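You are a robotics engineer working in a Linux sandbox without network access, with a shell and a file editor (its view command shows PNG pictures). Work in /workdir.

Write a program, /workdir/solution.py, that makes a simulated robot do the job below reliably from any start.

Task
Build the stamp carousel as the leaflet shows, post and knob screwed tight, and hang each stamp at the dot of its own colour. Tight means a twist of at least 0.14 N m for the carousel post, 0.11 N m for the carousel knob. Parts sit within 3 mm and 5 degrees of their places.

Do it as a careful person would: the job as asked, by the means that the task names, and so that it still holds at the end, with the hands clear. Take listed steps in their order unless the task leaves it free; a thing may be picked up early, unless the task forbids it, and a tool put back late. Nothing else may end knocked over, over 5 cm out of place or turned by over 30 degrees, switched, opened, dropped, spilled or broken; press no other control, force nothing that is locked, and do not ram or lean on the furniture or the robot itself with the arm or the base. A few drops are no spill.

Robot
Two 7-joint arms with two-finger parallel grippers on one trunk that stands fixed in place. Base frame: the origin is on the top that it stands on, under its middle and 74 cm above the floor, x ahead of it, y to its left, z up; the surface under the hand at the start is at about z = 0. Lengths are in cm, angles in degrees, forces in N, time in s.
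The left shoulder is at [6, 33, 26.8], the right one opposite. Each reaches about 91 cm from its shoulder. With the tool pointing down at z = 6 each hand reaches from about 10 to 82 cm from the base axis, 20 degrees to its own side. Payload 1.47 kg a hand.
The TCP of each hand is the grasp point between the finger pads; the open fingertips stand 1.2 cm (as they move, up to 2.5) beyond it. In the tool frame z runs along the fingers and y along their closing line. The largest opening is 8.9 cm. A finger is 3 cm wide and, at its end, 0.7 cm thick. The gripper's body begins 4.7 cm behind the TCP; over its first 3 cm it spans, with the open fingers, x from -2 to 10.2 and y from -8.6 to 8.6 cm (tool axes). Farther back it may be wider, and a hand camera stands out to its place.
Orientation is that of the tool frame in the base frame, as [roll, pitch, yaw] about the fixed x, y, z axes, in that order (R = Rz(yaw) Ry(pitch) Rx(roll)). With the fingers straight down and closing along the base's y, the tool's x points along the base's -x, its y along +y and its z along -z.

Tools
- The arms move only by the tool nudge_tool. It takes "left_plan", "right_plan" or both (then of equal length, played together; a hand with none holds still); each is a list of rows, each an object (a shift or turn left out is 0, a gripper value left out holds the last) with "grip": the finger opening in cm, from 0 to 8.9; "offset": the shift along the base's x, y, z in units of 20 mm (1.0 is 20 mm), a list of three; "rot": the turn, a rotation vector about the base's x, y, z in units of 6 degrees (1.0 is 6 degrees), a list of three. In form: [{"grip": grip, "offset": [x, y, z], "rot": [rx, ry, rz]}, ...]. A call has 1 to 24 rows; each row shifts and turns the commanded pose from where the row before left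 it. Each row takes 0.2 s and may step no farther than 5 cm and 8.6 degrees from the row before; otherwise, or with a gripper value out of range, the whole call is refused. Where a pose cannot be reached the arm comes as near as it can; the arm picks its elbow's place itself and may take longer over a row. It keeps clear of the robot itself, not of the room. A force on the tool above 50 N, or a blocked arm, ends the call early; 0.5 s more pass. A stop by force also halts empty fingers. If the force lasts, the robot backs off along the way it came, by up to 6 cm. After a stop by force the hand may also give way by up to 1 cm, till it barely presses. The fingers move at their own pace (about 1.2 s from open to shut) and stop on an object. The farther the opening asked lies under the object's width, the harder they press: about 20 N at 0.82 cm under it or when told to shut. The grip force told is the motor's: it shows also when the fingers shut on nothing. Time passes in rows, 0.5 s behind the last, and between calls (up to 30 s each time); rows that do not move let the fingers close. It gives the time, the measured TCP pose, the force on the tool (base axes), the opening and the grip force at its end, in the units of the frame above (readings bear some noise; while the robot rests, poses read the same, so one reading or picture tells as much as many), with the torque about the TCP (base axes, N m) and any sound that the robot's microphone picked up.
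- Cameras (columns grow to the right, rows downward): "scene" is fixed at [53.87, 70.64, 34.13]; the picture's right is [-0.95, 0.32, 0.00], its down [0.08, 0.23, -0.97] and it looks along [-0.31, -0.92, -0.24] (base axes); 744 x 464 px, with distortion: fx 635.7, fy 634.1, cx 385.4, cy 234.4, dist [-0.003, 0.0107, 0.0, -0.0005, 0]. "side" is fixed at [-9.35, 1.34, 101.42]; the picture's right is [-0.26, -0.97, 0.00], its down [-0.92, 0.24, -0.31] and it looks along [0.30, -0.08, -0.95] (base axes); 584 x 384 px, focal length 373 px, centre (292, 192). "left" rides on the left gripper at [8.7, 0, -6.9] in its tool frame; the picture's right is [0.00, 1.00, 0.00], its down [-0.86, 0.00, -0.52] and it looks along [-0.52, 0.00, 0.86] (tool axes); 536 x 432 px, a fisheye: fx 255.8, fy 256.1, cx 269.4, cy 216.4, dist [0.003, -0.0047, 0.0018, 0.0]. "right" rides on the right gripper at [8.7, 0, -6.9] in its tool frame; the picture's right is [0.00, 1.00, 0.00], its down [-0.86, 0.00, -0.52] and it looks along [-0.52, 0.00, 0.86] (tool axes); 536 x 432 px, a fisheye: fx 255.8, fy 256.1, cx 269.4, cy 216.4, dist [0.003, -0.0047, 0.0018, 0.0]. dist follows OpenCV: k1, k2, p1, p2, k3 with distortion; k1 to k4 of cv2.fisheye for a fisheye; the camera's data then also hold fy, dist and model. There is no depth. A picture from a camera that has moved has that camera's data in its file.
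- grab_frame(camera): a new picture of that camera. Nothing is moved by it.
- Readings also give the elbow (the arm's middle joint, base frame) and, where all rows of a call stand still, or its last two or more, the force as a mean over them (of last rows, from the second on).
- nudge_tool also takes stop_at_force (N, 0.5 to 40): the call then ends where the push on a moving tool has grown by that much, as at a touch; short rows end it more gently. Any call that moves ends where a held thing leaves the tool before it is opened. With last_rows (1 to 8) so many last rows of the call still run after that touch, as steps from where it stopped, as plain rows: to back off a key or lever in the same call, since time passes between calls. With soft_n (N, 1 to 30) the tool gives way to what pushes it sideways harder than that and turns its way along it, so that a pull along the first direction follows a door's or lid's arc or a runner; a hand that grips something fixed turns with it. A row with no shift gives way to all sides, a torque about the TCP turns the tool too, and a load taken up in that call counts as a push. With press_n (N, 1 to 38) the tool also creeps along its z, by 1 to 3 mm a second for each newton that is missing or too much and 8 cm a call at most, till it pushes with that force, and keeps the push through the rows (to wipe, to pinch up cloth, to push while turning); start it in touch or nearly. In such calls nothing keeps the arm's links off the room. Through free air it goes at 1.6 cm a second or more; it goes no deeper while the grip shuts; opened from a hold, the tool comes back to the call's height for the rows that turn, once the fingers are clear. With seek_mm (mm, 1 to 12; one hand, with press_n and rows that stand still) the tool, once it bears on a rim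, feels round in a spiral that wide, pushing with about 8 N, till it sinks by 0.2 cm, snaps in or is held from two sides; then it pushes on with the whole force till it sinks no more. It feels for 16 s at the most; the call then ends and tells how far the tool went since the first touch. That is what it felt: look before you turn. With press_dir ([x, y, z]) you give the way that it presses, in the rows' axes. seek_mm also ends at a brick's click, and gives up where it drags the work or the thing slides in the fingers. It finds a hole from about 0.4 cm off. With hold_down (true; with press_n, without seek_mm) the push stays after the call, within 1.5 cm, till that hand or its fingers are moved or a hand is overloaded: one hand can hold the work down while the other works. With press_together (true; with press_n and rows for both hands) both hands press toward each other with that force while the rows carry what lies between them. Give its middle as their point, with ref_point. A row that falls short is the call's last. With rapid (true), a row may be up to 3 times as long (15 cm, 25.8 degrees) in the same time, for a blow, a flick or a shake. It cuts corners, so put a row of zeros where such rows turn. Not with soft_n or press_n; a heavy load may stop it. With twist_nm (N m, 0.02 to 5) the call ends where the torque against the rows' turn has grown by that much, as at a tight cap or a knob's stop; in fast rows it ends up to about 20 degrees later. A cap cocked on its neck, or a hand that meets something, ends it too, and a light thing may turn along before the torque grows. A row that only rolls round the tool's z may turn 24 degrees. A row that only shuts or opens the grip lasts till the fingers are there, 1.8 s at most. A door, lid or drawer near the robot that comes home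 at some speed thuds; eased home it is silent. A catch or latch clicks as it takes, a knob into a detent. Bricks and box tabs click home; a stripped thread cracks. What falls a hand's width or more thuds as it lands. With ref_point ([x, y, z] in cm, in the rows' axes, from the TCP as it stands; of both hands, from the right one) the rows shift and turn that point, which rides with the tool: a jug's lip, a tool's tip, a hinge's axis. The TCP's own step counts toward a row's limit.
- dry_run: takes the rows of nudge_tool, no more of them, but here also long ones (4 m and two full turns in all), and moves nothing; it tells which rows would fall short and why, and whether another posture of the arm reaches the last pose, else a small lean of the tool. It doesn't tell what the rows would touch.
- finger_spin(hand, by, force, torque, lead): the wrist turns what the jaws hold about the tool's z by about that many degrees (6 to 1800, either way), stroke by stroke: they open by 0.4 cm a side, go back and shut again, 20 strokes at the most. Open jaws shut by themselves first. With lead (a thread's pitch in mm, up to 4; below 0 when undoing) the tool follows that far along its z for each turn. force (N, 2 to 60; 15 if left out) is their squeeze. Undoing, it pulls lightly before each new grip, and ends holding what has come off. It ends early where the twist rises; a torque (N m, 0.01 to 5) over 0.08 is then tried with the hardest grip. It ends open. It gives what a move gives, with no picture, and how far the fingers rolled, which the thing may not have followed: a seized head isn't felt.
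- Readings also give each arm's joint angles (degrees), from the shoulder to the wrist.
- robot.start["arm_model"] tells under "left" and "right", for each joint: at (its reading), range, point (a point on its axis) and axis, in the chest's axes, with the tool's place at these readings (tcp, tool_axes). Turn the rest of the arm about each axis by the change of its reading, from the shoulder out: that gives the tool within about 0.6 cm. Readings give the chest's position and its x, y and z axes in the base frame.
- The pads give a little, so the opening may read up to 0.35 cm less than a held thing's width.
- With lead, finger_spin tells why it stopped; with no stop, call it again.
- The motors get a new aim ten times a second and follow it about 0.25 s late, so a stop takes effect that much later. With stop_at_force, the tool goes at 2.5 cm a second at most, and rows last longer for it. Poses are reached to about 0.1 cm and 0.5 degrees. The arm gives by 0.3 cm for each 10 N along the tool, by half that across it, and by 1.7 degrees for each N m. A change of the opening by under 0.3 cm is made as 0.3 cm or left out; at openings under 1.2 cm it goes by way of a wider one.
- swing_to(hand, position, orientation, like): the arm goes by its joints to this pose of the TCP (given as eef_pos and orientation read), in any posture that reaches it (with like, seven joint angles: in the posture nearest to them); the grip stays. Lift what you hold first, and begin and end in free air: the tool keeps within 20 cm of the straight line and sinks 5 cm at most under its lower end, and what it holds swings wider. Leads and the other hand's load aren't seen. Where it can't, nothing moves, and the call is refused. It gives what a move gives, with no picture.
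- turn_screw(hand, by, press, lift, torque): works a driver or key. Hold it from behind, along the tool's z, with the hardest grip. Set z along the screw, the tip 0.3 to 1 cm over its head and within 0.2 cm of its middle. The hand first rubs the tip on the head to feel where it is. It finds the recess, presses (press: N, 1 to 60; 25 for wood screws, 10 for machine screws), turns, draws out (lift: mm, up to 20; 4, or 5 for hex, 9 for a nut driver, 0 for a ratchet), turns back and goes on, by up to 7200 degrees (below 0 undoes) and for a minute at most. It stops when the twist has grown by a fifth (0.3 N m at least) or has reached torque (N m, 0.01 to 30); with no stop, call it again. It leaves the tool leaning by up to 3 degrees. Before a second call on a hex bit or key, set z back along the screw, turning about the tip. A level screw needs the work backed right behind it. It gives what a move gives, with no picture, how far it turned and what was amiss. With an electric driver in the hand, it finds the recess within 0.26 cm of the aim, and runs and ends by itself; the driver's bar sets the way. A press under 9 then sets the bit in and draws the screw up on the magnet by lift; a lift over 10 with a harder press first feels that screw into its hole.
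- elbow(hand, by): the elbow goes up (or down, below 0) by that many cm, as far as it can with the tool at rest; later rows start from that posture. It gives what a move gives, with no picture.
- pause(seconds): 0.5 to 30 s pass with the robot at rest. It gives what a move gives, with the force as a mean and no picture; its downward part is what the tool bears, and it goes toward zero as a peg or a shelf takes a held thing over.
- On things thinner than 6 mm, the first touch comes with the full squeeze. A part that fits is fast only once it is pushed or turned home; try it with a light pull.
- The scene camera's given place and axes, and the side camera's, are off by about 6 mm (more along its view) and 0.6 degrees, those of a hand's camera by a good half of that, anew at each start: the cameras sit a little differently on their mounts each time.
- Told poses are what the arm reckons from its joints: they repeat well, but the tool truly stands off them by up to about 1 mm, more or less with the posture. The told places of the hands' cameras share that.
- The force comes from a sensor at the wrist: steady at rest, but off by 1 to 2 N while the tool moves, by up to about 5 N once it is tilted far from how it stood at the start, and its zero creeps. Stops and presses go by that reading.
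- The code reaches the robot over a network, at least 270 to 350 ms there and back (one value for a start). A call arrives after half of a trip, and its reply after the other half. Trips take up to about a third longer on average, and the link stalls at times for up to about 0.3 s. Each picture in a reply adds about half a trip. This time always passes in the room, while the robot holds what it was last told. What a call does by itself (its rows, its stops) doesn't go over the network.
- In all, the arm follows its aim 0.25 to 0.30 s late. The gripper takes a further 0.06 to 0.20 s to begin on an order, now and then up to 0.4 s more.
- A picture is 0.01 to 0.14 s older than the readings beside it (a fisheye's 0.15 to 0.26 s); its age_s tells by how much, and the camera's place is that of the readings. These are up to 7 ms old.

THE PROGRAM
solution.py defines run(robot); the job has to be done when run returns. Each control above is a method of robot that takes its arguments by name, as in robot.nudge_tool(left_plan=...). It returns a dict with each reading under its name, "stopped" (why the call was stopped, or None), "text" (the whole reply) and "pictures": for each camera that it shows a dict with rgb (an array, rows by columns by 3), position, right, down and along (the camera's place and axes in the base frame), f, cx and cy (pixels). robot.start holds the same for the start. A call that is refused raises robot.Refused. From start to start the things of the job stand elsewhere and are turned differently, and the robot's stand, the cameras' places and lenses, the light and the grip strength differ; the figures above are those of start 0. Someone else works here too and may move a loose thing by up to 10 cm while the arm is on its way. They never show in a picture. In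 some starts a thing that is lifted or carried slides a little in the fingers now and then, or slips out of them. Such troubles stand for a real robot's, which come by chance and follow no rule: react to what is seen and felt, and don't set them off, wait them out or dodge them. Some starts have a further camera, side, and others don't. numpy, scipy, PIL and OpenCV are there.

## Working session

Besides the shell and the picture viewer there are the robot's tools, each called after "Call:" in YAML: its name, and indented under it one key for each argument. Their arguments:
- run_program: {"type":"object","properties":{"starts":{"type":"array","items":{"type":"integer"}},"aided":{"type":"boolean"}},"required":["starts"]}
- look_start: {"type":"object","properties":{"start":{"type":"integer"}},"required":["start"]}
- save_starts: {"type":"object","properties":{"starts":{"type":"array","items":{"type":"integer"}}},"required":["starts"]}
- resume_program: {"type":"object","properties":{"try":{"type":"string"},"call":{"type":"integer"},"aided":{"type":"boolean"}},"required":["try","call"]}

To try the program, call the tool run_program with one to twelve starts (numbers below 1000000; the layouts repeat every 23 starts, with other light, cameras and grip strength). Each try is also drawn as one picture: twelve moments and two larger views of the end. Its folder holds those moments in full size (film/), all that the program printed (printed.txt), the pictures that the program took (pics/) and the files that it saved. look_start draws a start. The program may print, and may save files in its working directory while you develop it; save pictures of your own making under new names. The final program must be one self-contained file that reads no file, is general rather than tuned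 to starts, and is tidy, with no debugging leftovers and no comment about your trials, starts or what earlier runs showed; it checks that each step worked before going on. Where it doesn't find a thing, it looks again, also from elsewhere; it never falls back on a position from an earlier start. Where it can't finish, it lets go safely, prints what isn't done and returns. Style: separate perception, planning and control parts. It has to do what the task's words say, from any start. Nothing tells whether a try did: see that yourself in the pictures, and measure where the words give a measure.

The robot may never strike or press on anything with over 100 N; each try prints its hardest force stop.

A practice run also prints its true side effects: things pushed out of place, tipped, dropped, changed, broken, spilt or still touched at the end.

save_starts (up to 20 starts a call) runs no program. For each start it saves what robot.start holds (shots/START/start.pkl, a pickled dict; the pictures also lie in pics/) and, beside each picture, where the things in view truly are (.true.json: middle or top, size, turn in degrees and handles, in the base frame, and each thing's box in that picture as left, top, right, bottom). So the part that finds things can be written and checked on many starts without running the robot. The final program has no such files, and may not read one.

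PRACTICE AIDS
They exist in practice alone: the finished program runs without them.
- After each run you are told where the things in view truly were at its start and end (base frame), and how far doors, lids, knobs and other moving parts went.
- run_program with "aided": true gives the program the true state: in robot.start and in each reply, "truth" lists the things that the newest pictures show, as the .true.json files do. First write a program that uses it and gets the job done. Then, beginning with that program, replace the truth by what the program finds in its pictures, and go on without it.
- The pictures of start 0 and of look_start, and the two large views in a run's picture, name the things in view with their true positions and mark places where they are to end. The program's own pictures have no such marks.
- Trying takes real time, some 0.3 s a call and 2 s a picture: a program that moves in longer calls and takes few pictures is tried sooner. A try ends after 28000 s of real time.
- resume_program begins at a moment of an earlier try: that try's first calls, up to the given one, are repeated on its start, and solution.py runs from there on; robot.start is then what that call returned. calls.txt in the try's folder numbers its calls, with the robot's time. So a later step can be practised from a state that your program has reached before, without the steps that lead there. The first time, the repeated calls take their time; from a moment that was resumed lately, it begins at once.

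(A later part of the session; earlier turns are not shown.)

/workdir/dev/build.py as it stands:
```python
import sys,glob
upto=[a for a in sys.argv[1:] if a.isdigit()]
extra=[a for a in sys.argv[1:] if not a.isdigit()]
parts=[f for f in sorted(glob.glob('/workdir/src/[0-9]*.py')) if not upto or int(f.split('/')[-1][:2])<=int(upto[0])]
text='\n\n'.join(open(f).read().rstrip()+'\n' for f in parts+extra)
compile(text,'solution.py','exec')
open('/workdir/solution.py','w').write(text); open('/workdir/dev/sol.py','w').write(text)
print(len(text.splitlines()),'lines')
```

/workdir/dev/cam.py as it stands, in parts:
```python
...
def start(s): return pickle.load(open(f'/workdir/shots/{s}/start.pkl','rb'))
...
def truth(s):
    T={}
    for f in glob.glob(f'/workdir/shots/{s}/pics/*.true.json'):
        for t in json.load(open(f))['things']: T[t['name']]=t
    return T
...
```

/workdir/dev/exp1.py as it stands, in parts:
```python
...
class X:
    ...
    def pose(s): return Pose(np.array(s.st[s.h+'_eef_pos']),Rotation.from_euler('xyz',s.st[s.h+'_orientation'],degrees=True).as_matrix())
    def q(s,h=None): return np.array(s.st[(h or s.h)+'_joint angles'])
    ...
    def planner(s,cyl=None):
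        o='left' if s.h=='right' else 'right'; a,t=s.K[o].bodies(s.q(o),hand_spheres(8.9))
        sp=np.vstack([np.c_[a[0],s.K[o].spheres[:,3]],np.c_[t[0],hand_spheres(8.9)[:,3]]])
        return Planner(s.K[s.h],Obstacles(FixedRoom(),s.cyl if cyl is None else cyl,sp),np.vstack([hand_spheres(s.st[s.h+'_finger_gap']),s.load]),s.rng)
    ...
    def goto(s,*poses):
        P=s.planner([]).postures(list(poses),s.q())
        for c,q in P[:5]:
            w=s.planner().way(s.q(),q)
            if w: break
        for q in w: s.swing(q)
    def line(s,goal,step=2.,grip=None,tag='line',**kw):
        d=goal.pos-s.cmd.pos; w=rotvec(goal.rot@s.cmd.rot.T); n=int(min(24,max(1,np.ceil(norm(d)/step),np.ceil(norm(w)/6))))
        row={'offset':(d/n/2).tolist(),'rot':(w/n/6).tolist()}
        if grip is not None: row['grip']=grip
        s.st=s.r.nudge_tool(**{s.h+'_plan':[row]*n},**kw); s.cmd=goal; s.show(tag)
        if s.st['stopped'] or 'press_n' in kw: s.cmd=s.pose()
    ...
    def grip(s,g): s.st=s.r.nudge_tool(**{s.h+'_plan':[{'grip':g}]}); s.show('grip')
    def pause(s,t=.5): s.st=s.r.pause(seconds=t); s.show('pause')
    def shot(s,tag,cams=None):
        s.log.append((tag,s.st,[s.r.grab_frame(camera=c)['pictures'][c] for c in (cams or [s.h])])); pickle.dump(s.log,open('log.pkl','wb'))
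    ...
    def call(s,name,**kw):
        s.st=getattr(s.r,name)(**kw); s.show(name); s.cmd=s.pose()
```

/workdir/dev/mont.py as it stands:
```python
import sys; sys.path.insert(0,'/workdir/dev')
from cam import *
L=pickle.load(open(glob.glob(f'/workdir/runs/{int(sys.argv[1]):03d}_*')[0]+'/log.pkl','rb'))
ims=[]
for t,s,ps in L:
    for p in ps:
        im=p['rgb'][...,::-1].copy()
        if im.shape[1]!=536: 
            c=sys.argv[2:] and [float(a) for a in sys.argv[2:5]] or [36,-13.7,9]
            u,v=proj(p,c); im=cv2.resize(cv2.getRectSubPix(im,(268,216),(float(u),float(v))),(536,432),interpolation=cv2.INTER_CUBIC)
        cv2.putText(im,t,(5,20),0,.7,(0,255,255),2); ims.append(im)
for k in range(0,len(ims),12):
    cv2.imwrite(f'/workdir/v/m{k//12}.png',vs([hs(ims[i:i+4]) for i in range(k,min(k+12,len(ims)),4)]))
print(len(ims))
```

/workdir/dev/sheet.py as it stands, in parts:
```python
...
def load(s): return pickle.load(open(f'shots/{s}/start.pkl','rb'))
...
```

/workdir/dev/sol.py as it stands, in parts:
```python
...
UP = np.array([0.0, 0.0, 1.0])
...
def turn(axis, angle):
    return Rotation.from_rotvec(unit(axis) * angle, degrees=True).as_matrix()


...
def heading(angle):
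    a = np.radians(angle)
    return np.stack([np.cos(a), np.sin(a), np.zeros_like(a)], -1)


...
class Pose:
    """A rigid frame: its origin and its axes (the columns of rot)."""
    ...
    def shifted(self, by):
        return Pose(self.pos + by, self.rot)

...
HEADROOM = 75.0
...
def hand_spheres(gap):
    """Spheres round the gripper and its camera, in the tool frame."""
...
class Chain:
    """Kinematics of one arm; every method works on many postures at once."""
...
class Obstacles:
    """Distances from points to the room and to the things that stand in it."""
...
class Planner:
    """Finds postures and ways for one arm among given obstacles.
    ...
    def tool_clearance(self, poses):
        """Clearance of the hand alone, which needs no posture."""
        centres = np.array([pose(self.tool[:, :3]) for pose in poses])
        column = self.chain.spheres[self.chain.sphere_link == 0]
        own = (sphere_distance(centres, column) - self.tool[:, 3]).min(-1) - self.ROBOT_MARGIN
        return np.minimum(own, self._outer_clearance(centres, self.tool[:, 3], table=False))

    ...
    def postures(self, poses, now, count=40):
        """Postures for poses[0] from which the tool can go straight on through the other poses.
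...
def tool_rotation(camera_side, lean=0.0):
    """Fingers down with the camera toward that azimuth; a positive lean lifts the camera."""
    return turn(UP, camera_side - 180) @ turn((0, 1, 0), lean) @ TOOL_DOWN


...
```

Call:
resume_program:
  try: "007_start0"
  call: 29

```text
start 0: the program ran to its end; ended at 210 s after 17 calls; force stops 0; side effects: none; picture: runs/008_start0/film.png
truly, at the start (base frame, cm): carousel foot middle [36.2, -13.7, 1.4], turned -167.0 degrees; spacer tube middle [50.0, -21.6, 3.1], turned 51.0 degrees; large fork disc middle [42.9, 8.7, 1.1], turned -83.0 degrees; black knob stamp middle [30.0, 7.7, 3.4], turned 59.0 degrees; yellow knob stamp middle [15.8, 18.9, 3.4], turned -64.0 degrees; blue knob stamp middle [35.1, -25.2, 3.4], turned -2.0 degrees; orange knob stamp middle [21.8, 1.6, 3.4], turned -119.0 degrees; white knob stamp middle [20.0, -36.1, 3.4], turned -61.0 degrees; green knob stamp middle [41.0, -28.3, 3.4], turned -12.0 degrees; purple knob stamp middle [21.3, -21.3, 3.4], turned -135.0 degrees; red knob stamp middle [29.3, 16.4, 3.4], turned 70.0 degrees; small fork disc middle [43.5, -39.8, 1.1], turned -89.0 degrees; pink knob stamp middle [27.0, -35.1, 3.1], turned 7.0 degrees; teal knob stamp middle [19.0, -4.3, 3.1], turned 63.0 degrees; brown knob stamp middle [27.7, -40.1, 3.1], turned -174.0 degrees; grey knob stamp middle [8.2, 1.1, 3.1], turned -20.0 degrees
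truly, at the end (base frame, cm): carousel foot middle [36.3, -13.7, 1.4], turned -167.0 degrees; spacer tube middle [50.0, -21.6, 3.1], turned 51.0 degrees; large fork disc middle [42.9, 8.7, 1.1], turned -83.0 degrees; black knob stamp middle [30.0, 7.7, 3.4], turned 59.0 degrees; yellow knob stamp middle [15.8, 18.9, 3.4], turned -64.0 degrees; blue knob stamp middle [35.1, -25.2, 3.4], turned -2.0 degrees; orange knob stamp middle [21.8, 1.6, 3.4], turned -119.0 degrees; white knob stamp middle [20.0, -36.1, 3.4], turned -61.0 degrees; green knob stamp middle [41.0, -28.3, 3.4], turned -12.0 degrees; purple knob stamp middle [21.3, -21.3, 3.4], turned -135.0 degrees; red knob stamp middle [29.3, 16.4, 3.4], turned 70.0 degrees; small fork disc middle [43.5, -39.8, 1.1], turned -89.0 degrees; pink knob stamp middle [27.0, -35.1, 3.1], turned 7.0 degrees; teal knob stamp middle [19.0, -4.3, 3.1], turned 63.0 degrees; brown knob stamp middle [27.7, -40.1, 3.1], turned -174.0 degrees; grey knob stamp middle [8.2, 1.1, 3.1], turned -20.0 degrees
  95.]  {'fingers rolled': 805.0, 'strokes': 7}
clock: 190.8
left_eef_pos: [34.95, 34.98, 30.02]
left_orientation: [180.0, 0.0, 150.1]
left_contact_force: [0.3, 0.3, 0.1]
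left_mean force: [0.28, 0.28, 0.13]
left_moment: [-0.05, 0.05, 0.0]
left_finger_gap: 8.89
left_finger_force: 0.2
left_joint angles: [-16.1, -38.1, 9.0, 137.8, 5.6, 79.9, 140.1]
left_elbow: [-7.19, 28.3, 53.1]
right_eef_pos: [36.32, -13.75, 15.07]
right_orientation: [179.9, 0.3
grip t 193.4 [36.32, -13.75, 15.07] err [0. 0. 0.] [0. 0. 0.] F [0.2, -0.3, -0.1] M [0.04, 0.07, -0.02] gap 0.99 19.4 [ -4. -18.  35. 146.  14.  50.  95.]  
nudge_tool t 194.8 [36.32, -13.76, 15.07] err [ 0.   -0.01  0.  ] [ 0.   0.  -3.2] F [0.0, -0.3, -0.2] M [0.01, 0.05, 0.02] gap 0.99 19.9 [ -4. -19.  36. 146.  14.  50.  98.]  
nudge_tool t 196.1 [36.32, -13.76, 15.07] err [0. 0. 0.] [-0.  -0.  -2.9] F [0.2, 0.0, -0.1] M [-0.02, 0.08, 0.05] gap 0.99 20.2 [ -5. -19.  36. 146.  15.  50. 100.]  
nudge_tool t 197.4 [36.32, -13.76, 15.07] err [0. 0. 0.] [-0.   0.  -3.1] F [0.4, 0.0, -0.5] M [0.0, 0.12, 0.05] gap 0.99 20.0 [ -5. -19.  37. 146.  15.  50. 103.]  
nudge_tool t 198.7 [36.32, -13.78, 15.07] err [ 0.   -0.02  0.  ] [ 0.   0.  -2.7] F [0.1, -0.8, -0.2] M [0.01, 0.05, 0.05] gap 0.99 19.8 [ -6. -19.  37. 146.  15.  50. 106.]  
nudge_tool t 200.0 [36.31, -13.78, 15.07] err [-0.01  0.    0.  ] [-0.  0. -3.] F [0.3, 0.1, 0.3] M [-0.06, 0.09, 0.03] gap 0.99 20.2 [ -6. -19.  38. 146.  15.  50. 108.]  
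nudge_tool t 201.4 [36.31, -13.8, 15.07] err [ 0.   -0.02  0.  ] [-0.  -0.  -3.1] F [0.2, -0.6, 0.1] M [0.0, 0.08, 0.03] gap 0.99 19.8 [ -6. -19.  38. 146.  16.  50. 111.]  
nudge_tool t 202.8 [36.31, -13.77, 15.07] err [0.   0.03 0.  ] [-0.1  0.1 -3.1] F [0.1, -0.4, -0.3] M [0.0, 0.06, 0.03] gap 0.99 19.7 [ -7. -19.  39. 146.  16.  50. 114.]  
nudge_tool t 204.1 [36.31, -13.78, 15.07] err [ 0.   -0.01  0.  ] [ 0.   0.  -2.8] F [0.0, 0.4, -0.1] M [-0.06, 0.06, 0.05] gap 0.99 19.8 [ -7. -19.  39. 146.  16.  50. 117.]  
nudge_tool t 205.6 [36.31, -13.78, 15.07] err [0. 0. 0.] [-0.1  0.  -3.1] F [-1.6, -2.3, 1.0] M [-0.07, -0.03, 0.03] gap 0.99 20.3 [ -8. -20.  40. 146.  16.  51. 120.]  
nudge_tool t 206.9 [36.3, -13.78, 15.07] err [-0.01  0.    0.  ] [ 0.3 -0.1 -2.8] F [-0.1, -0.5, -0.1] M [-0.04, 0.07, 0.05] gap 0.99 20.3 [ -8. -20.  40. 146.  17.  50. 122.]  
grip t 208.4 [36.3, -13.78, 15.07] err [0. 0. 0.] [-0.  -0.1 -0.5] F [0.4, 0.1, -0.2] M [-0.02, 0.08, -0.01] gap 2.05 0.0 [ -8. -20.  40. 146.  17.  50. 123.]
```

```bash
cd /workdir && head -3 runs/008_start0/printed.txt | cut -c1-900; cat runs/008_start0/calls.txt | tail -20; python3 - <<'E'
import pickle
L=pickle.load(open('/workdir/runs/008_start0/log.pkl','rb'))
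print(L[0][1]['text'])
E
```

```text
finger_spin t 190.8 [36.32, -13.75, 15.07] err [-0.03  0.01 -0.32] [  0.    0.2 -84.7] F [0.7, -0.4, -0.3] M [0.06, 0.12, -0.02] gap 1.63 0.1 [ -4. -18.  35. 146.  14.  50.  95.]  {'fingers rolled': 805.0, 'strokes': 7}
clock: 190.8
left_eef_pos: [34.95, 34.98, 30.02]
27 62.9 s nudge_tool
28 64.3 s pause
29 131.2 s finger_spin
30 190.8 s finger_spin
31 191.1 s grab_frame
32 191.7 s grab_frame
33 193.4 s nudge_tool
34 194.8 s nudge_tool
35 196.1 s nudge_tool
36 197.4 s nudge_tool
37 198.7 s nudge_tool
38 200.0 s nudge_tool
39 201.4 s nudge_tool
40 202.8 s nudge_tool
41 204.1 s nudge_tool
42 205.6 s nudge_tool
43 206.9 s nudge_tool
44 208.4 s nudge_tool
45 208.7 s grab_frame
46 209.2 s grab_frame
clock: 190.8
left_eef_pos: [34.95, 34.98, 30.02]
left_orientation: [180.0, 0.0, 150.1]
left_contact_force: [0.3, 0.3, 0.1]
left_mean force: [0.28, 0.28, 0.13]
left_moment: [-0.05, 0.05, 0.0]
left_finger_gap: 8.89
left_finger_force: 0.2
left_joint angles: [-16.1, -38.1, 9.0, 137.8, 5.6, 79.9, 140.1]
left_elbow: [-7.19, 28.3, 53.1]
right_eef_pos: [36.32, -13.75, 15.07]
right_orientation: [179.9, 0.3, -73.5]
right_contact_force: [0.7, -0.4, -0.3]
right_mean force: [0.41, -0.11, -0.07]
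right_moment: [0.06, 0.12, -0.02]
right_finger_gap: 1.63
right_finger_force: 0.1
right_joint angles: [-3.6, -18.4, 35.3, 145.9, 14.2, 50.2, 94.6]
right_elbow: [1.0, -29.59, 55.99]
chest position: [0.01, 0.0, 26.81]
chest axes: [[1.0, 0.0, 0.0], [0.0, 1.0, 0.0], [0.0, 0.0, 1.0]]
fingers rolled: 805.0
strokes: 7
```

```bash
cd /workdir && cat >> dev/exp1.py <<'E'
    def twist(s,deg,n,about=None,**kw):
        for i in range(n):
            s.st=s.r.nudge_tool(**{s.h+'_plan':[{'rot':[0,0,deg/12]}]*2},**kw); t=s.st; h=s.h
            print('  tw %.1f'%s.pose().yaw,t[h+'_eef_pos'],'F',t[h+'_contact_force'],'M',t[h+'_moment'],t[h+'_finger_gap'],t[h+'_finger_force'],t['stopped'] or '')
        s.cmd=s.pose()
E
cat > dev/e.py <<'E'
def run(robot):
    x=X(robot)
    x.call('finger_spin',hand='right',by=200,lead=1.25,torque=0.2,force=60); print(x.st['text'][-200:])
    x.grip(5)
    x.line(x.cmd.shifted(UP*9))
    x.cyl=[(36.3,-13.75,0,19,1.2),(25,-15,0,7,28)]
    R=tool_rotation(60,45); g=Pose(np.array([36.31,-13.76,5.8]),R); pre=g.shifted(-R[:,2]*11)
    x.goto(pre,g,Pose(g.pos,tool_rotation(10,45))); x.shot('pre',['right','scene'])
    x.line(g,stop_at_force=6); x.shot('at',['right','scene']); x.grip(0); x.pause()
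    x.twist(-3,14)
    x.shot('end',['right','scene']); x.grip(5); x.line(x.cmd.shifted(-x.cmd.axis*11))
E
python3 dev/build.py dev/am.py dev/exp1.py dev/e.py
```

```text
472 lines
```

Call:
resume_program:
  try: "008_start0"
  call: 30

```text
start 0: the program crashed; ended at 214 s after 3 calls; force stops 0; side effects: none; picture: runs/009_start0/film.png
truly, at the start (base frame, cm): carousel foot middle [36.2, -13.7, 1.4], turned -167.0 degrees; spacer tube middle [50.0, -21.6, 3.1], turned 51.0 degrees; large fork disc middle [42.9, 8.7, 1.1], turned -83.0 degrees; black knob stamp middle [30.0, 7.7, 3.4], turned 59.0 degrees; yellow knob stamp middle [15.8, 18.9, 3.4], turned -64.0 degrees; blue knob stamp middle [35.1, -25.2, 3.4], turned -2.0 degrees; orange knob stamp middle [21.8, 1.6, 3.4], turned -119.0 degrees; white knob stamp middle [20.0, -36.1, 3.4], turned -61.0 degrees; green knob stamp middle [41.0, -28.3, 3.4], turned -12.0 degrees; purple knob stamp middle [21.3, -21.3, 3.4], turned -135.0 degrees; red knob stamp middle [29.3, 16.4, 3.4], turned 70.0 degrees; small fork disc middle [43.5, -39.8, 1.1], turned -89.0 degrees; pink knob stamp middle [27.0, -35.1, 3.1], turned 7.0 degrees; teal knob stamp middle [19.0, -4.3, 3.1], turned 63.0 degrees; brown knob stamp middle [27.7, -40.1, 3.1], turned -174.0 degrees; grey knob stamp middle [8.2, 1.1, 3.1], turned -20.0 degrees
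truly, at the end (base frame, cm): carousel foot middle [36.3, -13.7, 1.4], turned -167.0 degrees; spacer tube middle [50.0, -21.6, 3.1], turned 51.0 degrees; large fork disc middle [42.9, 8.7, 1.1], turned -83.0 degrees; black knob stamp middle [30.0, 7.7, 3.4], turned 59.0 degrees; yellow knob stamp middle [15.8, 18.9, 3.4], turned -64.0 degrees; blue knob stamp middle [35.1, -25.2, 3.4], turned -2.0 degrees; orange knob stamp middle [21.8, 1.6, 3.4], turned -119.0 degrees; white knob stamp middle [20.0, -36.1, 3.4], turned -61.0 degrees; green knob stamp middle [41.0, -28.3, 3.4], turned -12.0 degrees; purple knob stamp middle [21.3, -21.3, 3.4], turned -135.0 degrees; red knob stamp middle [29.3, 16.4, 3.4], turned 70.0 degrees; small fork disc middle [43.5, -39.8, 1.1], turned -89.0 degrees; pink knob stamp middle [27.0, -35.1, 3.1], turned 7.0 degrees; teal knob stamp middle [19.0, -4.3, 3.1], turned 63.0 degrees; brown knob stamp middle [27.7, -40.1, 3.1], turned -174.0 degrees; grey knob stamp middle [8.2, 1.1, 3.1], turned -20.0 degrees
finger_spin t 210.6 [36.3, -13.73, 15.04] err [-0.01  0.04 -0.02] [  0.   -0.1 -20.2] F [-0.2, 0.2, -0.1] M [-0.03, -0.01, -0.02] gap 1.63 0.0 [ -5. -19.  36. 146.  15.  50. 114.]  {'fingers rolled': 200.0, 'strokes': 3}
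, 36.5, 146.1, 14.8, 50.0, 114.4]
right_elbow: [0.81, -29.38, 55.89]
chest position: [0.01, 0.0, 26.81]
chest axes: [[1.0, 0.0, 0.0], [0.0, 1.0, 0.0], [0.0, 0.0, 1.0]]
fingers rolled: 200.0
strokes: 3
grip t 212.3 [36.3, -13.73, 15.04] err [0. 0. 0.] [0. 0. 0.] F [-0.1, 0.2, -0.4] M [-0.03, 0.01, -0.01] gap 5.05 0.1 [ -5. -19.  36. 146.  15.  50. 114.]  
line t 214.2 [36.24, -13.75, 23.98] err [-0.06 -0.02 -0.06] [0. 0. 0.] F [0.0, 0.4, 0.1] M [-0.06, 0.01, -0.02] gap 5.05 0.0 [ -4. -26.  32. 136.  15.  67. 113.]  
Traceback (most recent call last):
  File "solution.py", line 469, in run
    x.goto(pre,g,Pose(g.pos,tool_rotation(10,45))); x.shot('pre',['right','scene'])
    ~~~~~~^^^^^^^^^^^^^^^^^^^^^^^^^^^^^^^^^^^^^^^^
  File "solution.py", line 437, in goto
    for q in w: s.swing(q)
             ^
UnboundLocalError: cannot access local variable 'w' where it is not associated with a value
```

```bash
cd /workdir && cut -c1-260 runs/009_start0/printed.txt; python3 dev/mont.py 9
```

```text
finger_spin t 210.6 [36.3, -13.73, 15.04] err [-0.01  0.04 -0.02] [  0.   -0.1 -20.2] F [-0.2, 0.2, -0.1] M [-0.03, -0.01, -0.02] gap 1.63 0.0 [ -5. -19.  36. 146.  15.  50. 114.]  {'fingers rolled': 200.0, 'strokes': 3}
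, 36.5, 146.1, 14.8, 50.0, 114.4]
right_elbow: [0.81, -29.38, 55.89]
chest position: [0.01, 0.0, 26.81]
chest axes: [[1.0, 0.0, 0.0], [0.0, 1.0, 0.0], [0.0, 0.0, 1.0]]
fingers rolled: 200.0
strokes: 3
grip t 212.3 [36.3, -13.73, 15.04] err [0. 0. 0.] [0. 0. 0.] F [-0.1, 0.2, -0.4] M [-0.03, 0.01, -0.01] gap 5.05 0.1 [ -5. -19.  36. 146.  15.  50. 114.]  
line t 214.2 [36.24, -13.75, 23.98] err [-0.06 -0.02 -0.06] [0. 0. 0.] F [0.0, 0.4, 0.1] M [-0.06, 0.01, -0.02] gap 5.05 0.0 [ -4. -26.  32. 136.  15.  67. 113.]  
Traceback (most recent call last):
  File "solution.py", line 469, in run
    x.goto(pre,g,Pose(g.pos,tool_rotation(10,45))); x.shot('pre',['right','scene'])
    ~~~~~~^^^^^^^^^^^^^^^^^^^^^^^^^^^^^^^^^^^^^^^^
  File "solution.py", line 437, in goto
    for q in w: s.swing(q)
             ^
UnboundLocalError: cannot access local variable 'w' where it is not associated with a valueTraceback (most recent call last):
  File "/workdir/dev/mont.py", line 3, in <module>
    L=pickle.load(open(glob.glob(f'/workdir/runs/{int(sys.argv[1]):03d}_*')[0]+'/log.pkl','rb'))
                  ~~~~^^^^^^^^^^^^^^^^^^^^^^^^^^^^^^^^^^^^^^^^^^^^^^^^^^^^^^^^^^^^^^^^^^^^^^^^^
FileNotFoundError: [Errno 2] No such file or directory: '/workdir/runs/009_start0/log.pkl'
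```

View /workdir/v/m0.png

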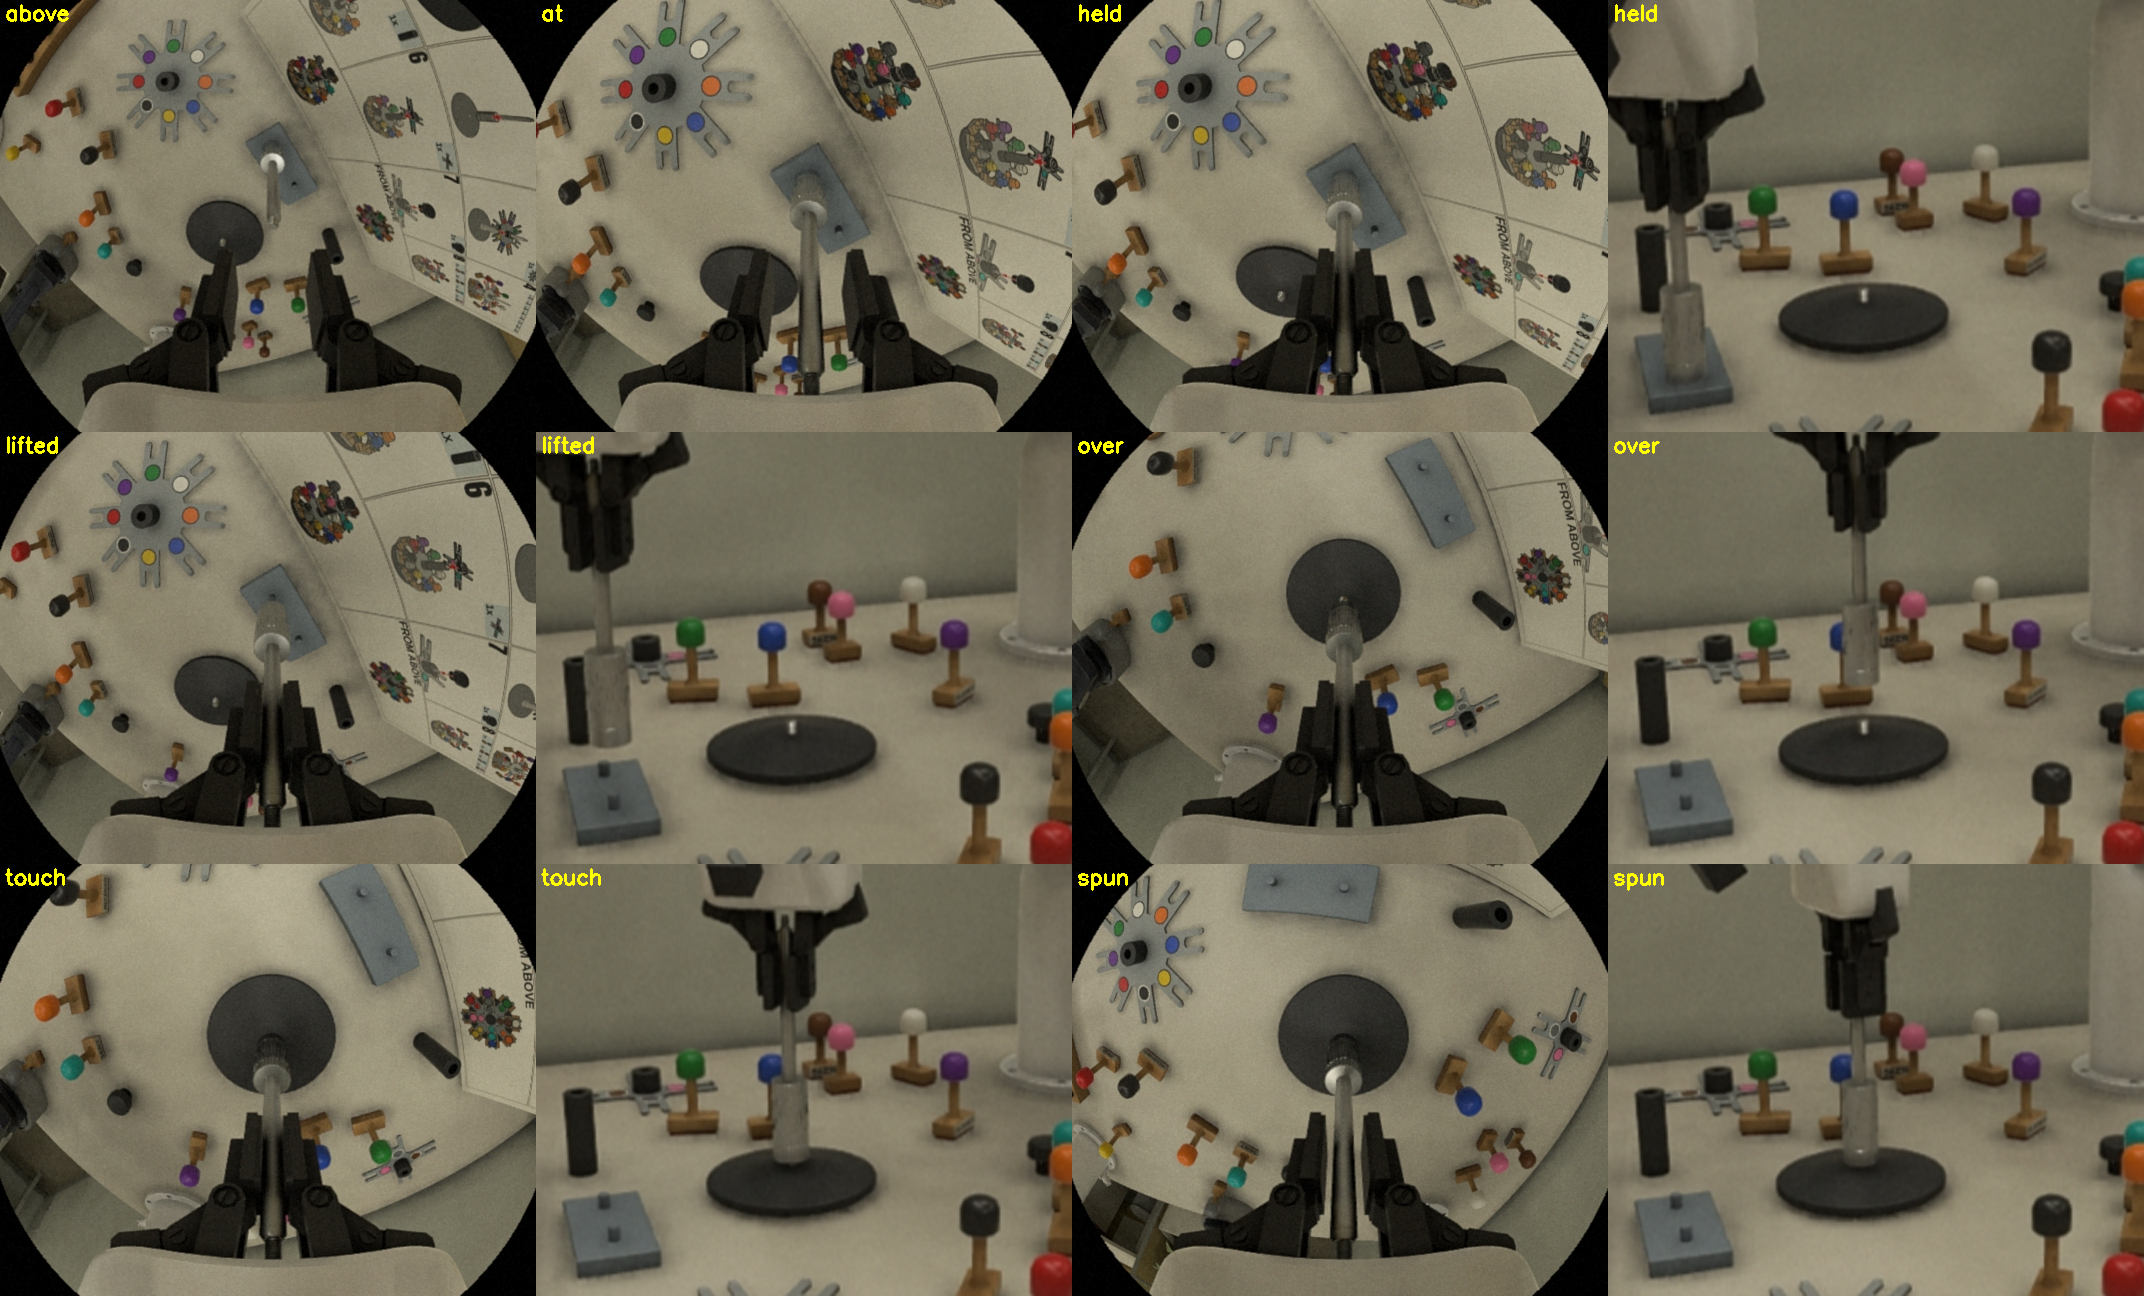

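```bash
cd /workdir && cat > dev/feas.py <<'E'
import sys; sys.path.insert(0,'/workdir/dev')
from cam import start,truth
from sol import *
def cyls(T,skip=()):
    C=[]
    for n,t in T.items():
        if any(k in n for k in skip): continue
        m=t.get('middle') or t.get('top'); x,y,z=m
        if 'stamp' in n: C+=[(x,y,0,2*z,1.1),(x,y,0,1.6,2.3)]
        elif 'large' in n: C+=[(x,y,0,.4,8.1),(x,y,0,2.2,1.2)]
        elif 'small' in n: C+=[(x,y,0,.4,6.1),(x,y,0,2.2,1.2)]
        elif 'spacer' in n: C+=[(x,y,0,z+3.1,1.05)]
        elif 'foot' in n: C+=[(x,y,0,1.8,6)]
    return C
class Room0:
    def distance(self,p):
        leaf=np.maximum((52-p[...,0])*.866+p[...,2]*.5,p[...,2]-28)
        return np.minimum.reduce([p[...,1]+60,70-p[...,0],HEADROOM-p[...,2],leaf])
if __name__=='__main__':
  rng=np.random.default_rng(0)
  for s in range(23):
    S=start(s); T=truth(s); K=Chain(S['arm_model']['right'],np.array(S['chest position']))
    if 'carousel foot' not in T: print(s,'nofoot'); continue
    f=np.array(T['carousel foot']['middle']); C=cyls(T)
    print(s,f[:2],len(T))
    for lean,z in ((-45,7.0),(66,7.0)):
        P=Planner(K,Obstacles(Room0(),C,np.zeros((0,4))),hand_spheres(4),rng)
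        line=''
        for side in range(0,360,15):
            g=Pose(np.array([f[0],f[1],z]),tool_rotation(side,lean))
            if P.tool_clearance([g])[0]<0: line+='x'; continue
            line+='O' if P.postures([g],np.array(S['right_joint angles']),30) else '.'
        print('   ',lean,line)
E
python3 dev/feas.py
```

```text
Traceback (most recent call last):
  File "/workdir/dev/feas.py", line 24, in <module>
    f=np.array(T['carousel foot']['middle']); C=cyls(T)
               ~~~~~~~~~~~~~~~~~~^^^^^^^^^^
KeyError: 'middle'
```

```bash
cd /workdir && python3 - <<'E'
import sys; sys.path.insert(0,'dev')
from cam import *
T=truth(0); print(T['carousel foot'],T['teal knob stamp'],T['large fork disc'])
E
```

```text
{'name': 'carousel foot', 'centre': [36.2, -13.7, 1.4], 'size': [12.0, 12.0, 2.8], 'yaw': -167.0, 'tilt': 0, 'foot_top_z': [0.0, 2.8], 'box': [118, 25, 216, 123]} {'name': 'teal knob stamp', 'centre': [19.0, -4.3, 3.1], 'size': [3.0, 2.3, 6.1], 'yaw': 63.0, 'tilt': 0, 'foot_top_z': [0.0, 6.1], 'box': [214, -74, 252, -37]} {'name': 'large fork disc', 'centre': [42.9, 8.7, 1.1], 'size': [16.2, 16.2, 2.2], 'yaw': -83.0, 'tilt': 0, 'foot_top_z': [0.0, 2.2], 'box': [274, 56, 393, 175]}
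```

```bash
cd /workdir && sed -i "s/t.get('middle') or t.get('top')/t['centre']/; s/\['middle'\]/['centre']/" dev/feas.py && python3 dev/feas.py
```

```text
0 [ 36.2 -13.7] 16
    -45 OOOOOOOOOOOOOOOOOxxxOOxO
    66 OO.O.xxxOO.....OOOOOOOOO
1 [31.1 -3.7] 16
    -45 OOOOOOOOOOxOOOOxxxxOOOxx
    66 OOO.xxxOOOxxOOOOOOOOOOO.
2 [32.8 -4.4] 16
    -45 OOOOOOOxxOOOOOxOxxOOOOOO
    66 OOx.xxOOOOOO.OOOOOOOOOOO
3 [ 33.7 -24.8] 16
    -45 xOOOOOOOxxOO..OOxxOOOOxx
    66 ....xxOOOOxxx.OOOOOOxxOO
4 [ 36.6 -21.4] 16
    -45 OOOOOOOOOOOOOOOOOOOOOOOO
    66 OO..OOOOOO.....OOOOOOOOO
5 [ 35.4 -10. ] 16
    -45 OOOOOOOOOxOxxxOOOOOOOOOO
    66 xOOOOOOOOOO...OOOOOOOOOx
6 [25.7 -4.2] 16
    -45 OxxOOOxxxOOOOOOOOxxOOOxO
    66 .OO..xxOOOxOOxxOOxxxxO..
7 [ 31.1 -24.7] 16
    -45 OOOOOOOOOxxO...xxxxOOOOO
    66 ...xxxxOOOOOOOOOOOOOOxxO
8 [ 33.4 -11.1] 16
    -45 OxOOOOOOOxOOOxxOxxOOOOOO
    66 Oxx.xxOOOOO..xxOOOOOOOOO
9 [32.3 -9.4] 16
    -45 OOOOOOOxOOxxOOOOOxxOOOOO
    66 OOO..xxOOOOOOOOOOOOOOOxx
10 [27.6 -4.4] 16
    -45 OOOOOOOOxxOOOOxxOOOxxOxx
    66 .OxxOOOxxOxxOOOOOOOOxxO.
11 [ 28.8 -32.9] 16
    -45 OOOOOOxxOO.....OxxOOOxOO
    66 ..O.xx..OxOOOOOOOOxxOOO.
12 [ 32.  -16.2] 16
    -45 OOOOOOOOOOOxxOOOOOOOOOOO
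    66 xx....OOOOOOOOOOOOOOOOOx
13 [ 33.2 -13.5] 16
    -45 OOOOOOOOxxOOxxOxxOOOOOOO
    66 xx.xxOOOOOOO.OOOOOOOOxOx
14 [ 37.8 -28.8] 16
    -45 OxxOOOOOOOxxOOxOOxOOOOOO
    66 O...OxOOOO...xxOOOOOOOxx
15 [ 29.5 -51. ] 16
    -45 OxxOOOOOOOOxxxxxxxxxxxxx
    66 xxxxxxxxxxxxOxxOOOOOO..x
16 [ 35.9 -25.4] 16
    -45 OOOOOOOOOOxOxxxxOOOOOOOO
    66 xxxxOOOOOO.....OOOOOOOxO
17 [ 36.4 -16.1] 16
    -45 OOOOOOOxOOxxOOOOOxxxOOOx
    66 OO..OxxxOO.x...OOOOOOOxx
18 [30.3 -2.1] 16
    -45 OOOOOOOxxxOOOOOOOxxxOOOO
    66 .OOOOOxxOOOOOOOOOOOxxxOO
19 [ 31.5 -24.8] 16
    -45 OOOOOOOOOxx......OxxOOOO
    66 .....OxxOOOOOOOOOOOOOxxO
20 [ 33.7 -29.3] 16
    -45 xxOOOOOOxxOxx...xxOOOOOO
    66 x...xxOOOOO.xxOOOOOOxx.x
21 [ 37.1 -41.3] 16
    -45 OOOOOOOOxxxxOxxxx....OOO
    66 .xxxx..........OOOOOxxxx
22 [31.1 -7.9] 16
    -45 OOOOOOOxxOOOOOOOOxxOOOOO
    66 OOO.OxxOOOOOOOOOOOOxxOO.
```

```bash
cd /workdir && cat > dev/e.py <<'E'
def run(robot):
    x=X(robot)
    x.grip(5)
    x.line(x.cmd.shifted(UP*9))
    x.cyl=[(36.3,-13.75,0,19,1.2),(25,-15,0,3,28)]
    R=tool_rotation(150,-46); g=Pose(np.array([36.31,-13.76,6.3]),R); pre=g.shifted(heading(150)*5+UP*6)
    x.goto(pre,g,Pose(g.pos,tool_rotation(90,-46))); x.shot('pre',['right','scene'])
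    x.line(g,stop_at_force=6); x.shot('at',['right','scene']); x.grip(0); x.pause()
    x.twist(-3,18)
    x.shot('end',['right','scene']); x.grip(5)
E
python3 dev/build.py dev/am.py dev/exp1.py dev/e.py
```

```text
471 lines
```

Call:
resume_program:
  try: "008_start0"
  call: 30

```text
start 0: the program ran to its end; ended at 237 s after 32 calls; force stops 0; side effects: none; picture: runs/010_start0/film.png
truly, at the start (base frame, cm): carousel foot middle [36.2, -13.7, 1.4], turned -167.0 degrees; spacer tube middle [50.0, -21.6, 3.1], turned 51.0 degrees; large fork disc middle [42.9, 8.7, 1.1], turned -83.0 degrees; black knob stamp middle [30.0, 7.7, 3.4], turned 59.0 degrees; yellow knob stamp middle [15.8, 18.9, 3.4], turned -64.0 degrees; blue knob stamp middle [35.1, -25.2, 3.4], turned -2.0 degrees; orange knob stamp middle [21.8, 1.6, 3.4], turned -119.0 degrees; white knob stamp middle [20.0, -36.1, 3.4], turned -61.0 degrees; green knob stamp middle [41.0, -28.3, 3.4], turned -12.0 degrees; purple knob stamp middle [21.3, -21.3, 3.4], turned -135.0 degrees; red knob stamp middle [29.3, 16.4, 3.4], turned 70.0 degrees; small fork disc middle [43.5, -39.8, 1.1], turned -89.0 degrees; pink knob stamp middle [27.0, -35.1, 3.1], turned 7.0 degrees; teal knob stamp middle [19.0, -4.3, 3.1], turned 63.0 degrees; brown knob stamp middle [27.7, -40.1, 3.1], turned -174.0 degrees; grey knob stamp middle [8.2, 1.1, 3.1], turned -20.0 degrees
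truly, at the end (base frame, cm): carousel foot middle [36.3, -13.7, 1.4], turned -167.0 degrees; spacer tube middle [50.0, -21.6, 3.1], turned 51.0 degrees; large fork disc middle [42.9, 8.7, 1.1], turned -83.0 degrees; black knob stamp middle [30.0, 7.7, 3.4], turned 59.0 degrees; yellow knob stamp middle [15.8, 18.9, 3.4], turned -64.0 degrees; blue knob stamp middle [35.1, -25.2, 3.4], turned -2.0 degrees; orange knob stamp middle [21.8, 1.6, 3.4], turned -119.0 degrees; white knob stamp middle [20.0, -36.1, 3.4], turned -61.0 degrees; green knob stamp middle [41.0, -28.3, 3.4], turned -12.0 degrees; purple knob stamp middle [21.3, -21.3, 3.4], turned -135.0 degrees; red knob stamp middle [29.3, 16.4, 3.4], turned 70.0 degrees; small fork disc middle [43.5, -39.8, 1.1], turned -89.0 degrees; pink knob stamp middle [27.0, -35.1, 3.1], turned 7.0 degrees; teal knob stamp middle [19.0, -4.3, 3.1], turned 63.0 degrees; brown knob stamp middle [27.7, -40.1, 3.1], turned -174.0 degrees; grey knob stamp middle [8.2, 1.1, 3.1], turned -20.0 degrees
7.8 [33.29, 7.98, 37.07] err [-0.01 -0.03  0.01] [-0.1 -0.  -0.1] F [1.1, 0.5, 0.3] M [-0.06, 0.12, -0.01] gap 5.05 0.1 [ -1. -49.  60. 144.  18.  12. -12.]  
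swing t 200.3 [32.0, -11.25, 12.33] err [0.02 0.01 0.03] [-0.2  0.1  0. ] F [0.0, -0.4, 0.8] M [0.09, 0.09, 0.04] gap 5.05 0.0 [ 28. -12.  36. 154. -52.  53. -48.]  
line t 205.6 [36.31, -13.73, 6.25] err [ 0.    0.03 -0.05] [-0.1  0.2 -0. ] F [-0.4, -0.1, 0.6] M [0.04, 0.04, 0.02] gap 5.05 0.0 [ 21.   3.  32. 153. -74.  50. -34.]  
grip t 208.4 [36.3, -13.71, 6.27] err [-0.01  0.05 -0.03] [-0.1  0.1 -0.1] F [-0.1, -0.3, 1.0] M [0.06, 0.09, -0.02] gap 2.43 20.0 [ 21.   3.  32. 153. -74.  50. -34.]  
pause t 209.7 [36.3, -13.71, 6.27] err [-0.01  0.05 -0.03] [-0.1  0.1 -0.1] F [-0.4, -0.5, 0.9] M [0.09, 0.06, 0.01] gap 2.43 20.4 [ 21.   3.  32. 153. -74.  50. -34.]  
  tw 147.4 [36.3, -13.71, 6.27] F [-0.2, -1.1, 1.8] M [0.09, 0.09, 0.15] 2.43 20.2 
  tw 144.3 [36.3, -13.72, 6.27] F [1.2, 0.6, 1.0] M [0.18, 0.12, 0.17] 2.43 20.2 
  tw 141.2 [36.3, -13.72, 6.27] F [0.2, 0.1, 1.3] M [0.13, 0.08, 0.17] 2.43 20.0 
  tw 138.4 [36.3, -13.72, 6.26] F [0.9, 1.2, 1.1] M [0.17, 0.13, 0.23] 2.43 20.1 
  tw 135.5 [36.29, -13.71, 6.26] F [1.1, 1.5, 0.8] M [0.1, 0.12, 0.25] 2.47 20.2 
  tw 132.1 [36.3, -13.73, 6.26] F [0.6, 1.1, 1.0] M [0.11, 0.1, 0.28] 2.43 20.4 
  tw 129.2 [36.33, -13.76, 6.26] F [-0.6, -1.5, 1.4] M [0.15, 0.04, 0.19] 2.43 20.2 
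  tw 126.5 [36.32, -13.75, 6.27] F [-1.1, -1.7, 1.6] M [0.1, 0.04, 0.25] 2.43 19.9 
  tw 123.6 [36.32, -13.74, 6.27] F [-1.3, -2.2, 1.5] M [0.16, 0.04, 0.3] 2.43 19.9 
  tw 120.6 [36.32, -13.74, 6.27] F [-1.8, -2.4, 1.2] M [0.15, 0.03, 0.31] 2.43 20.2 
  tw 117.5 [36.32, -13.74, 6.27] F [-2.2, -2.1, 1.4] M [0.14, 0.02, 0.29] 2.43 20.0 
  tw 114.5 [36.34, -13.77, 6.27] F [-1.7, -3.0, 1.9] M [0.2, 0.03, 0.3] 2.43 19.4 
  tw 111.3 [36.31, -13.73, 6.26] F [-1.6, -1.0, 1.0] M [0.21, -0.01, 0.29] 2.43 19.9 
  tw 108.4 [36.33, -13.76, 6.26] F [-1.9, -2.2, 1.5] M [0.19, 0.01, 0.28] 2.43 20.5 
  tw 105.3 [36.3, -13.8, 6.27] F [1.1, -2.7, 1.0] M [0.15, 0.12, 0.15] 2.43 20.0 
  tw 102.5 [36.29, -13.77, 6.27] F [0.5, -1.3, 1.8] M [0.2, 0.03, 0.2] 2.43 19.9 
  tw 99.6 [36.28, -13.75, 6.27] F [-1.4, -1.2, 1.2] M [0.2, -0.03, 0.3] 2.43 20.1 
  tw 96.6 [36.29, -13.72, 6.27] F [-1.8, -1.7, 1.9] M [0.21, 0.0, 0.29] 2.43 19.8 
grip t 236.9 [36.3, -13.72, 6.27] err [0.01 0.   0.  ] [-0.   0.  -0.5] F [-0.5, -0.9, 0.9] M [0.19, -0.03, 0.04] gap 4.98 0.2 [ 24.  24.  29. 124. -40.  79. -18.]
```

```bash
cd /workdir && cut -c1-260 runs/010_start0/printed.txt; python3 dev/mont.py 10
```

```text
grip t 192.5 [36.31, -13.77, 15.07] err [0.   0.   0.01] [0. 0. 0.] F [0.5, -0.2, -0.3] M [0.03, 0.09, -0.02] gap 5.05 0.0 [ -4. -18.  35. 146.  14.  50.  95.]  
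line t 194.4 [36.3, -13.79, 24.05] err [-0.01 -0.02 -0.01] [0. 0. 0.] F [0.1, -0.1, 0.1] M [0.01, 0.02, -0.02] gap 5.05 0.0 [ -3. -26.  31. 136.  14.  67.  93.]  
swing t 197.8 [33.29, 7.98, 37.07] err [-0.01 -0.03  0.01] [-0.1 -0.  -0.1] F [1.1, 0.5, 0.3] M [-0.06, 0.12, -0.01] gap 5.05 0.1 [ -1. -49.  60. 144.  18.  12. -12.]  
swing t 200.3 [32.0, -11.25, 12.33] err [0.02 0.01 0.03] [-0.2  0.1  0. ] F [0.0, -0.4, 0.8] M [0.09, 0.09, 0.04] gap 5.05 0.0 [ 28. -12.  36. 154. -52.  53. -48.]  
line t 205.6 [36.31, -13.73, 6.25] err [ 0.    0.03 -0.05] [-0.1  0.2 -0. ] F [-0.4, -0.1, 0.6] M [0.04, 0.04, 0.02] gap 5.05 0.0 [ 21.   3.  32. 153. -74.  50. -34.]  
grip t 208.4 [36.3, -13.71, 6.27] err [-0.01  0.05 -0.03] [-0.1  0.1 -0.1] F [-0.1, -0.3, 1.0] M [0.06, 0.09, -0.02] gap 2.43 20.0 [ 21.   3.  32. 153. -74.  50. -34.]  
pause t 209.7 [36.3, -13.71, 6.27] err [-0.01  0.05 -0.03] [-0.1  0.1 -0.1] F [-0.4, -0.5, 0.9] M [0.09, 0.06, 0.01] gap 2.43 20.4 [ 21.   3.  32. 153. -74.  50. -34.]  
  tw 147.4 [36.3, -13.71, 6.27] F [-0.2, -1.1, 1.8] M [0.09, 0.09, 0.15] 2.43 20.2 
  tw 144.3 [36.3, -13.72, 6.27] F [1.2, 0.6, 1.0] M [0.18, 0.12, 0.17] 2.43 20.2 
  tw 141.2 [36.3, -13.72, 6.27] F [0.2, 0.1, 1.3] M [0.13, 0.08, 0.17] 2.43 20.0 
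  tw 138.4 [36.3, -13.72, 6.26] F [0.9, 1.2, 1.1] M [0.17, 0.13, 0.23] 2.43 20.1 
  tw 135.5 [36.29, -13.71, 6.26] F [1.1, 1.5, 0.8] M [0.1, 0.12, 0.25] 2.47 20.2 
  tw 132.1 [36.3, -13.73, 6.26] F [0.6, 1.1, 1.0] M [0.11, 0.1, 0.28] 2.43 20.4 
  tw 129.2 [36.33, -13.76, 6.26] F [-0.6, -1.5, 1.4] M [0.15, 0.04, 0.19] 2.43 20.2 
  tw 126.5 [36.32, -13.75, 6.27] F [-1.1, -1.7, 1.6] M [0.1, 0.04, 0.25] 2.43 19.9 
  tw 123.6 [36.32, -13.74, 6.27] F [-1.3, -2.2, 1.5] M [0.16, 0.04, 0.3] 2.43 19.9 
  tw 120.6 [36.32, -13.74, 6.27] F [-1.8, -2.4, 1.2] M [0.15, 0.03, 0.31] 2.43 20.2 
  tw 117.5 [36.32, -13.74, 6.27] F [-2.2, -2.1, 1.4] M [0.14, 0.02, 0.29] 2.43 20.0 
  tw 114.5 [36.34, -13.77, 6.27] F [-1.7, -3.0, 1.9] M [0.2, 0.03, 0.3] 2.43 19.4 
  tw 111.3 [36.31, -13.73, 6.26] F [-1.6, -1.0, 1.0] M [0.21, -0.01, 0.29] 2.43 19.9 
  tw 108.4 [36.33, -13.76, 6.26] F [-1.9, -2.2, 1.5] M [0.19, 0.01, 0.28] 2.43 20.5 
  tw 105.3 [36.3, -13.8, 6.27] F [1.1, -2.7, 1.0] M [0.15, 0.12, 0.15] 2.43 20.0 
  tw 102.5 [36.29, -13.77, 6.27] F [0.5, -1.3, 1.8] M [0.2, 0.03, 0.2] 2.43 19.9 
  tw 99.6 [36.28, -13.75, 6.27] F [-1.4, -1.2, 1.2] M [0.2, -0.03, 0.3] 2.43 20.1 
  tw 96.6 [36.29, -13.72, 6.27] F [-1.8, -1.7, 1.9] M [0.21, 0.0, 0.29] 2.43 19.8 
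grip t 236.9 [36.3, -13.72, 6.27] err [0.01 0.   0.  ] [-0.   0.  -0.5] F [-0.5, -0.9, 0.9] M [0.19, -0.03, 0.04] gap 4.98 0.2 [ 24.  24.  29. 124. -40.  79. -18.]  
6
```

```bash
cd /workdir
cat >> dev/exp1.py <<'E'
    def best(s,make,sides=range(0,360,15),cyl=None):
        P=s.planner(cyl); out=[]
        for a in sides:
            ps=make(a)
            if P.tool_clearance(ps).min()<0: continue
            r=P.postures(ps,s.q(),20)
            if r: out.append((r[0][0],a))
        print('sides',sorted((round(c,1),a) for c,a in out)); return min(out)[1]
STAMPS={'black':(30,7.7,59),'yellow':(15.8,18.9,-64),'blue':(35.1,-25.2,-2),'orange':(21.8,1.6,-119),'white':(20,-36.1,-61),'green':(41,-28.3,-12),'purple':(21.3,-21.3,-135),'red':(29.3,16.4,70),'pink':(27,-35.1,7),'teal':(19,-4.3,63),'brown':(27.7,-40.1,-174),'grey':(8.2,1.1,-20)}
SC=[(a,b,0,6.7,1.2) for a,b,_ in STAMPS.values()]+[(50,-21.6,0,6.2,1.1)]
E
cat > dev/e.py <<'E'
def run(robot):
    x=X(robot)
    x.line(x.cmd.shifted(heading(97)*5+UP*6))
    post=np.array([36.3,-13.74,0])
    x.cyl=SC+[(36.3,-13.75,0,19.1,.6),(36.3,-13.75,0,7.4,1.2)]
    x.grip(4.5)
    def at(p,side,z): return Pose(np.array([p[0],p[1],z+3.35])-heading(side)*.45,tool_rotation(side,40))
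    d=(42.8,8.745)
    s=x.best(lambda a:[at(d,a,8),at(d,a,0)]); x.goto(at(d,s,8),at(d,s,0)); x.shot('pre')
    x.line(at(d,s,0),step=1,stop_at_force=5); x.shot('at',['right']); x.grip(0); x.pause(); x.shot('held',['right'])
    x.line(at(d,s,22)); x.pause(); x.shot('up')
    s=x.best(lambda a:[at(post,a,21),at(post,a,7)],cyl=SC); x.goto(at(post,s,21),at(post,s,7)); x.shot('over',['right','scene'])
    x.line(at(post,s,19.3),step=.5,stop_at_force=4); x.shot('near',['right','scene'])
    x.line(at(post,s,16),step=.2,stop_at_force=3); x.shot('on',['right'])
    if x.st['stopped']: return
    x.line(at(post,s,6.5),step=.5,stop_at_force=5); x.pause(); x.shot('down',['right','scene'])
    x.grip(4.5); x.shot('free')
E
python3 dev/build.py dev/am.py dev/exp1.py dev/e.py; tail -1 runs/010_start0/calls.txt
```

```text
488 lines
62 236.9 s nudge_tool
```

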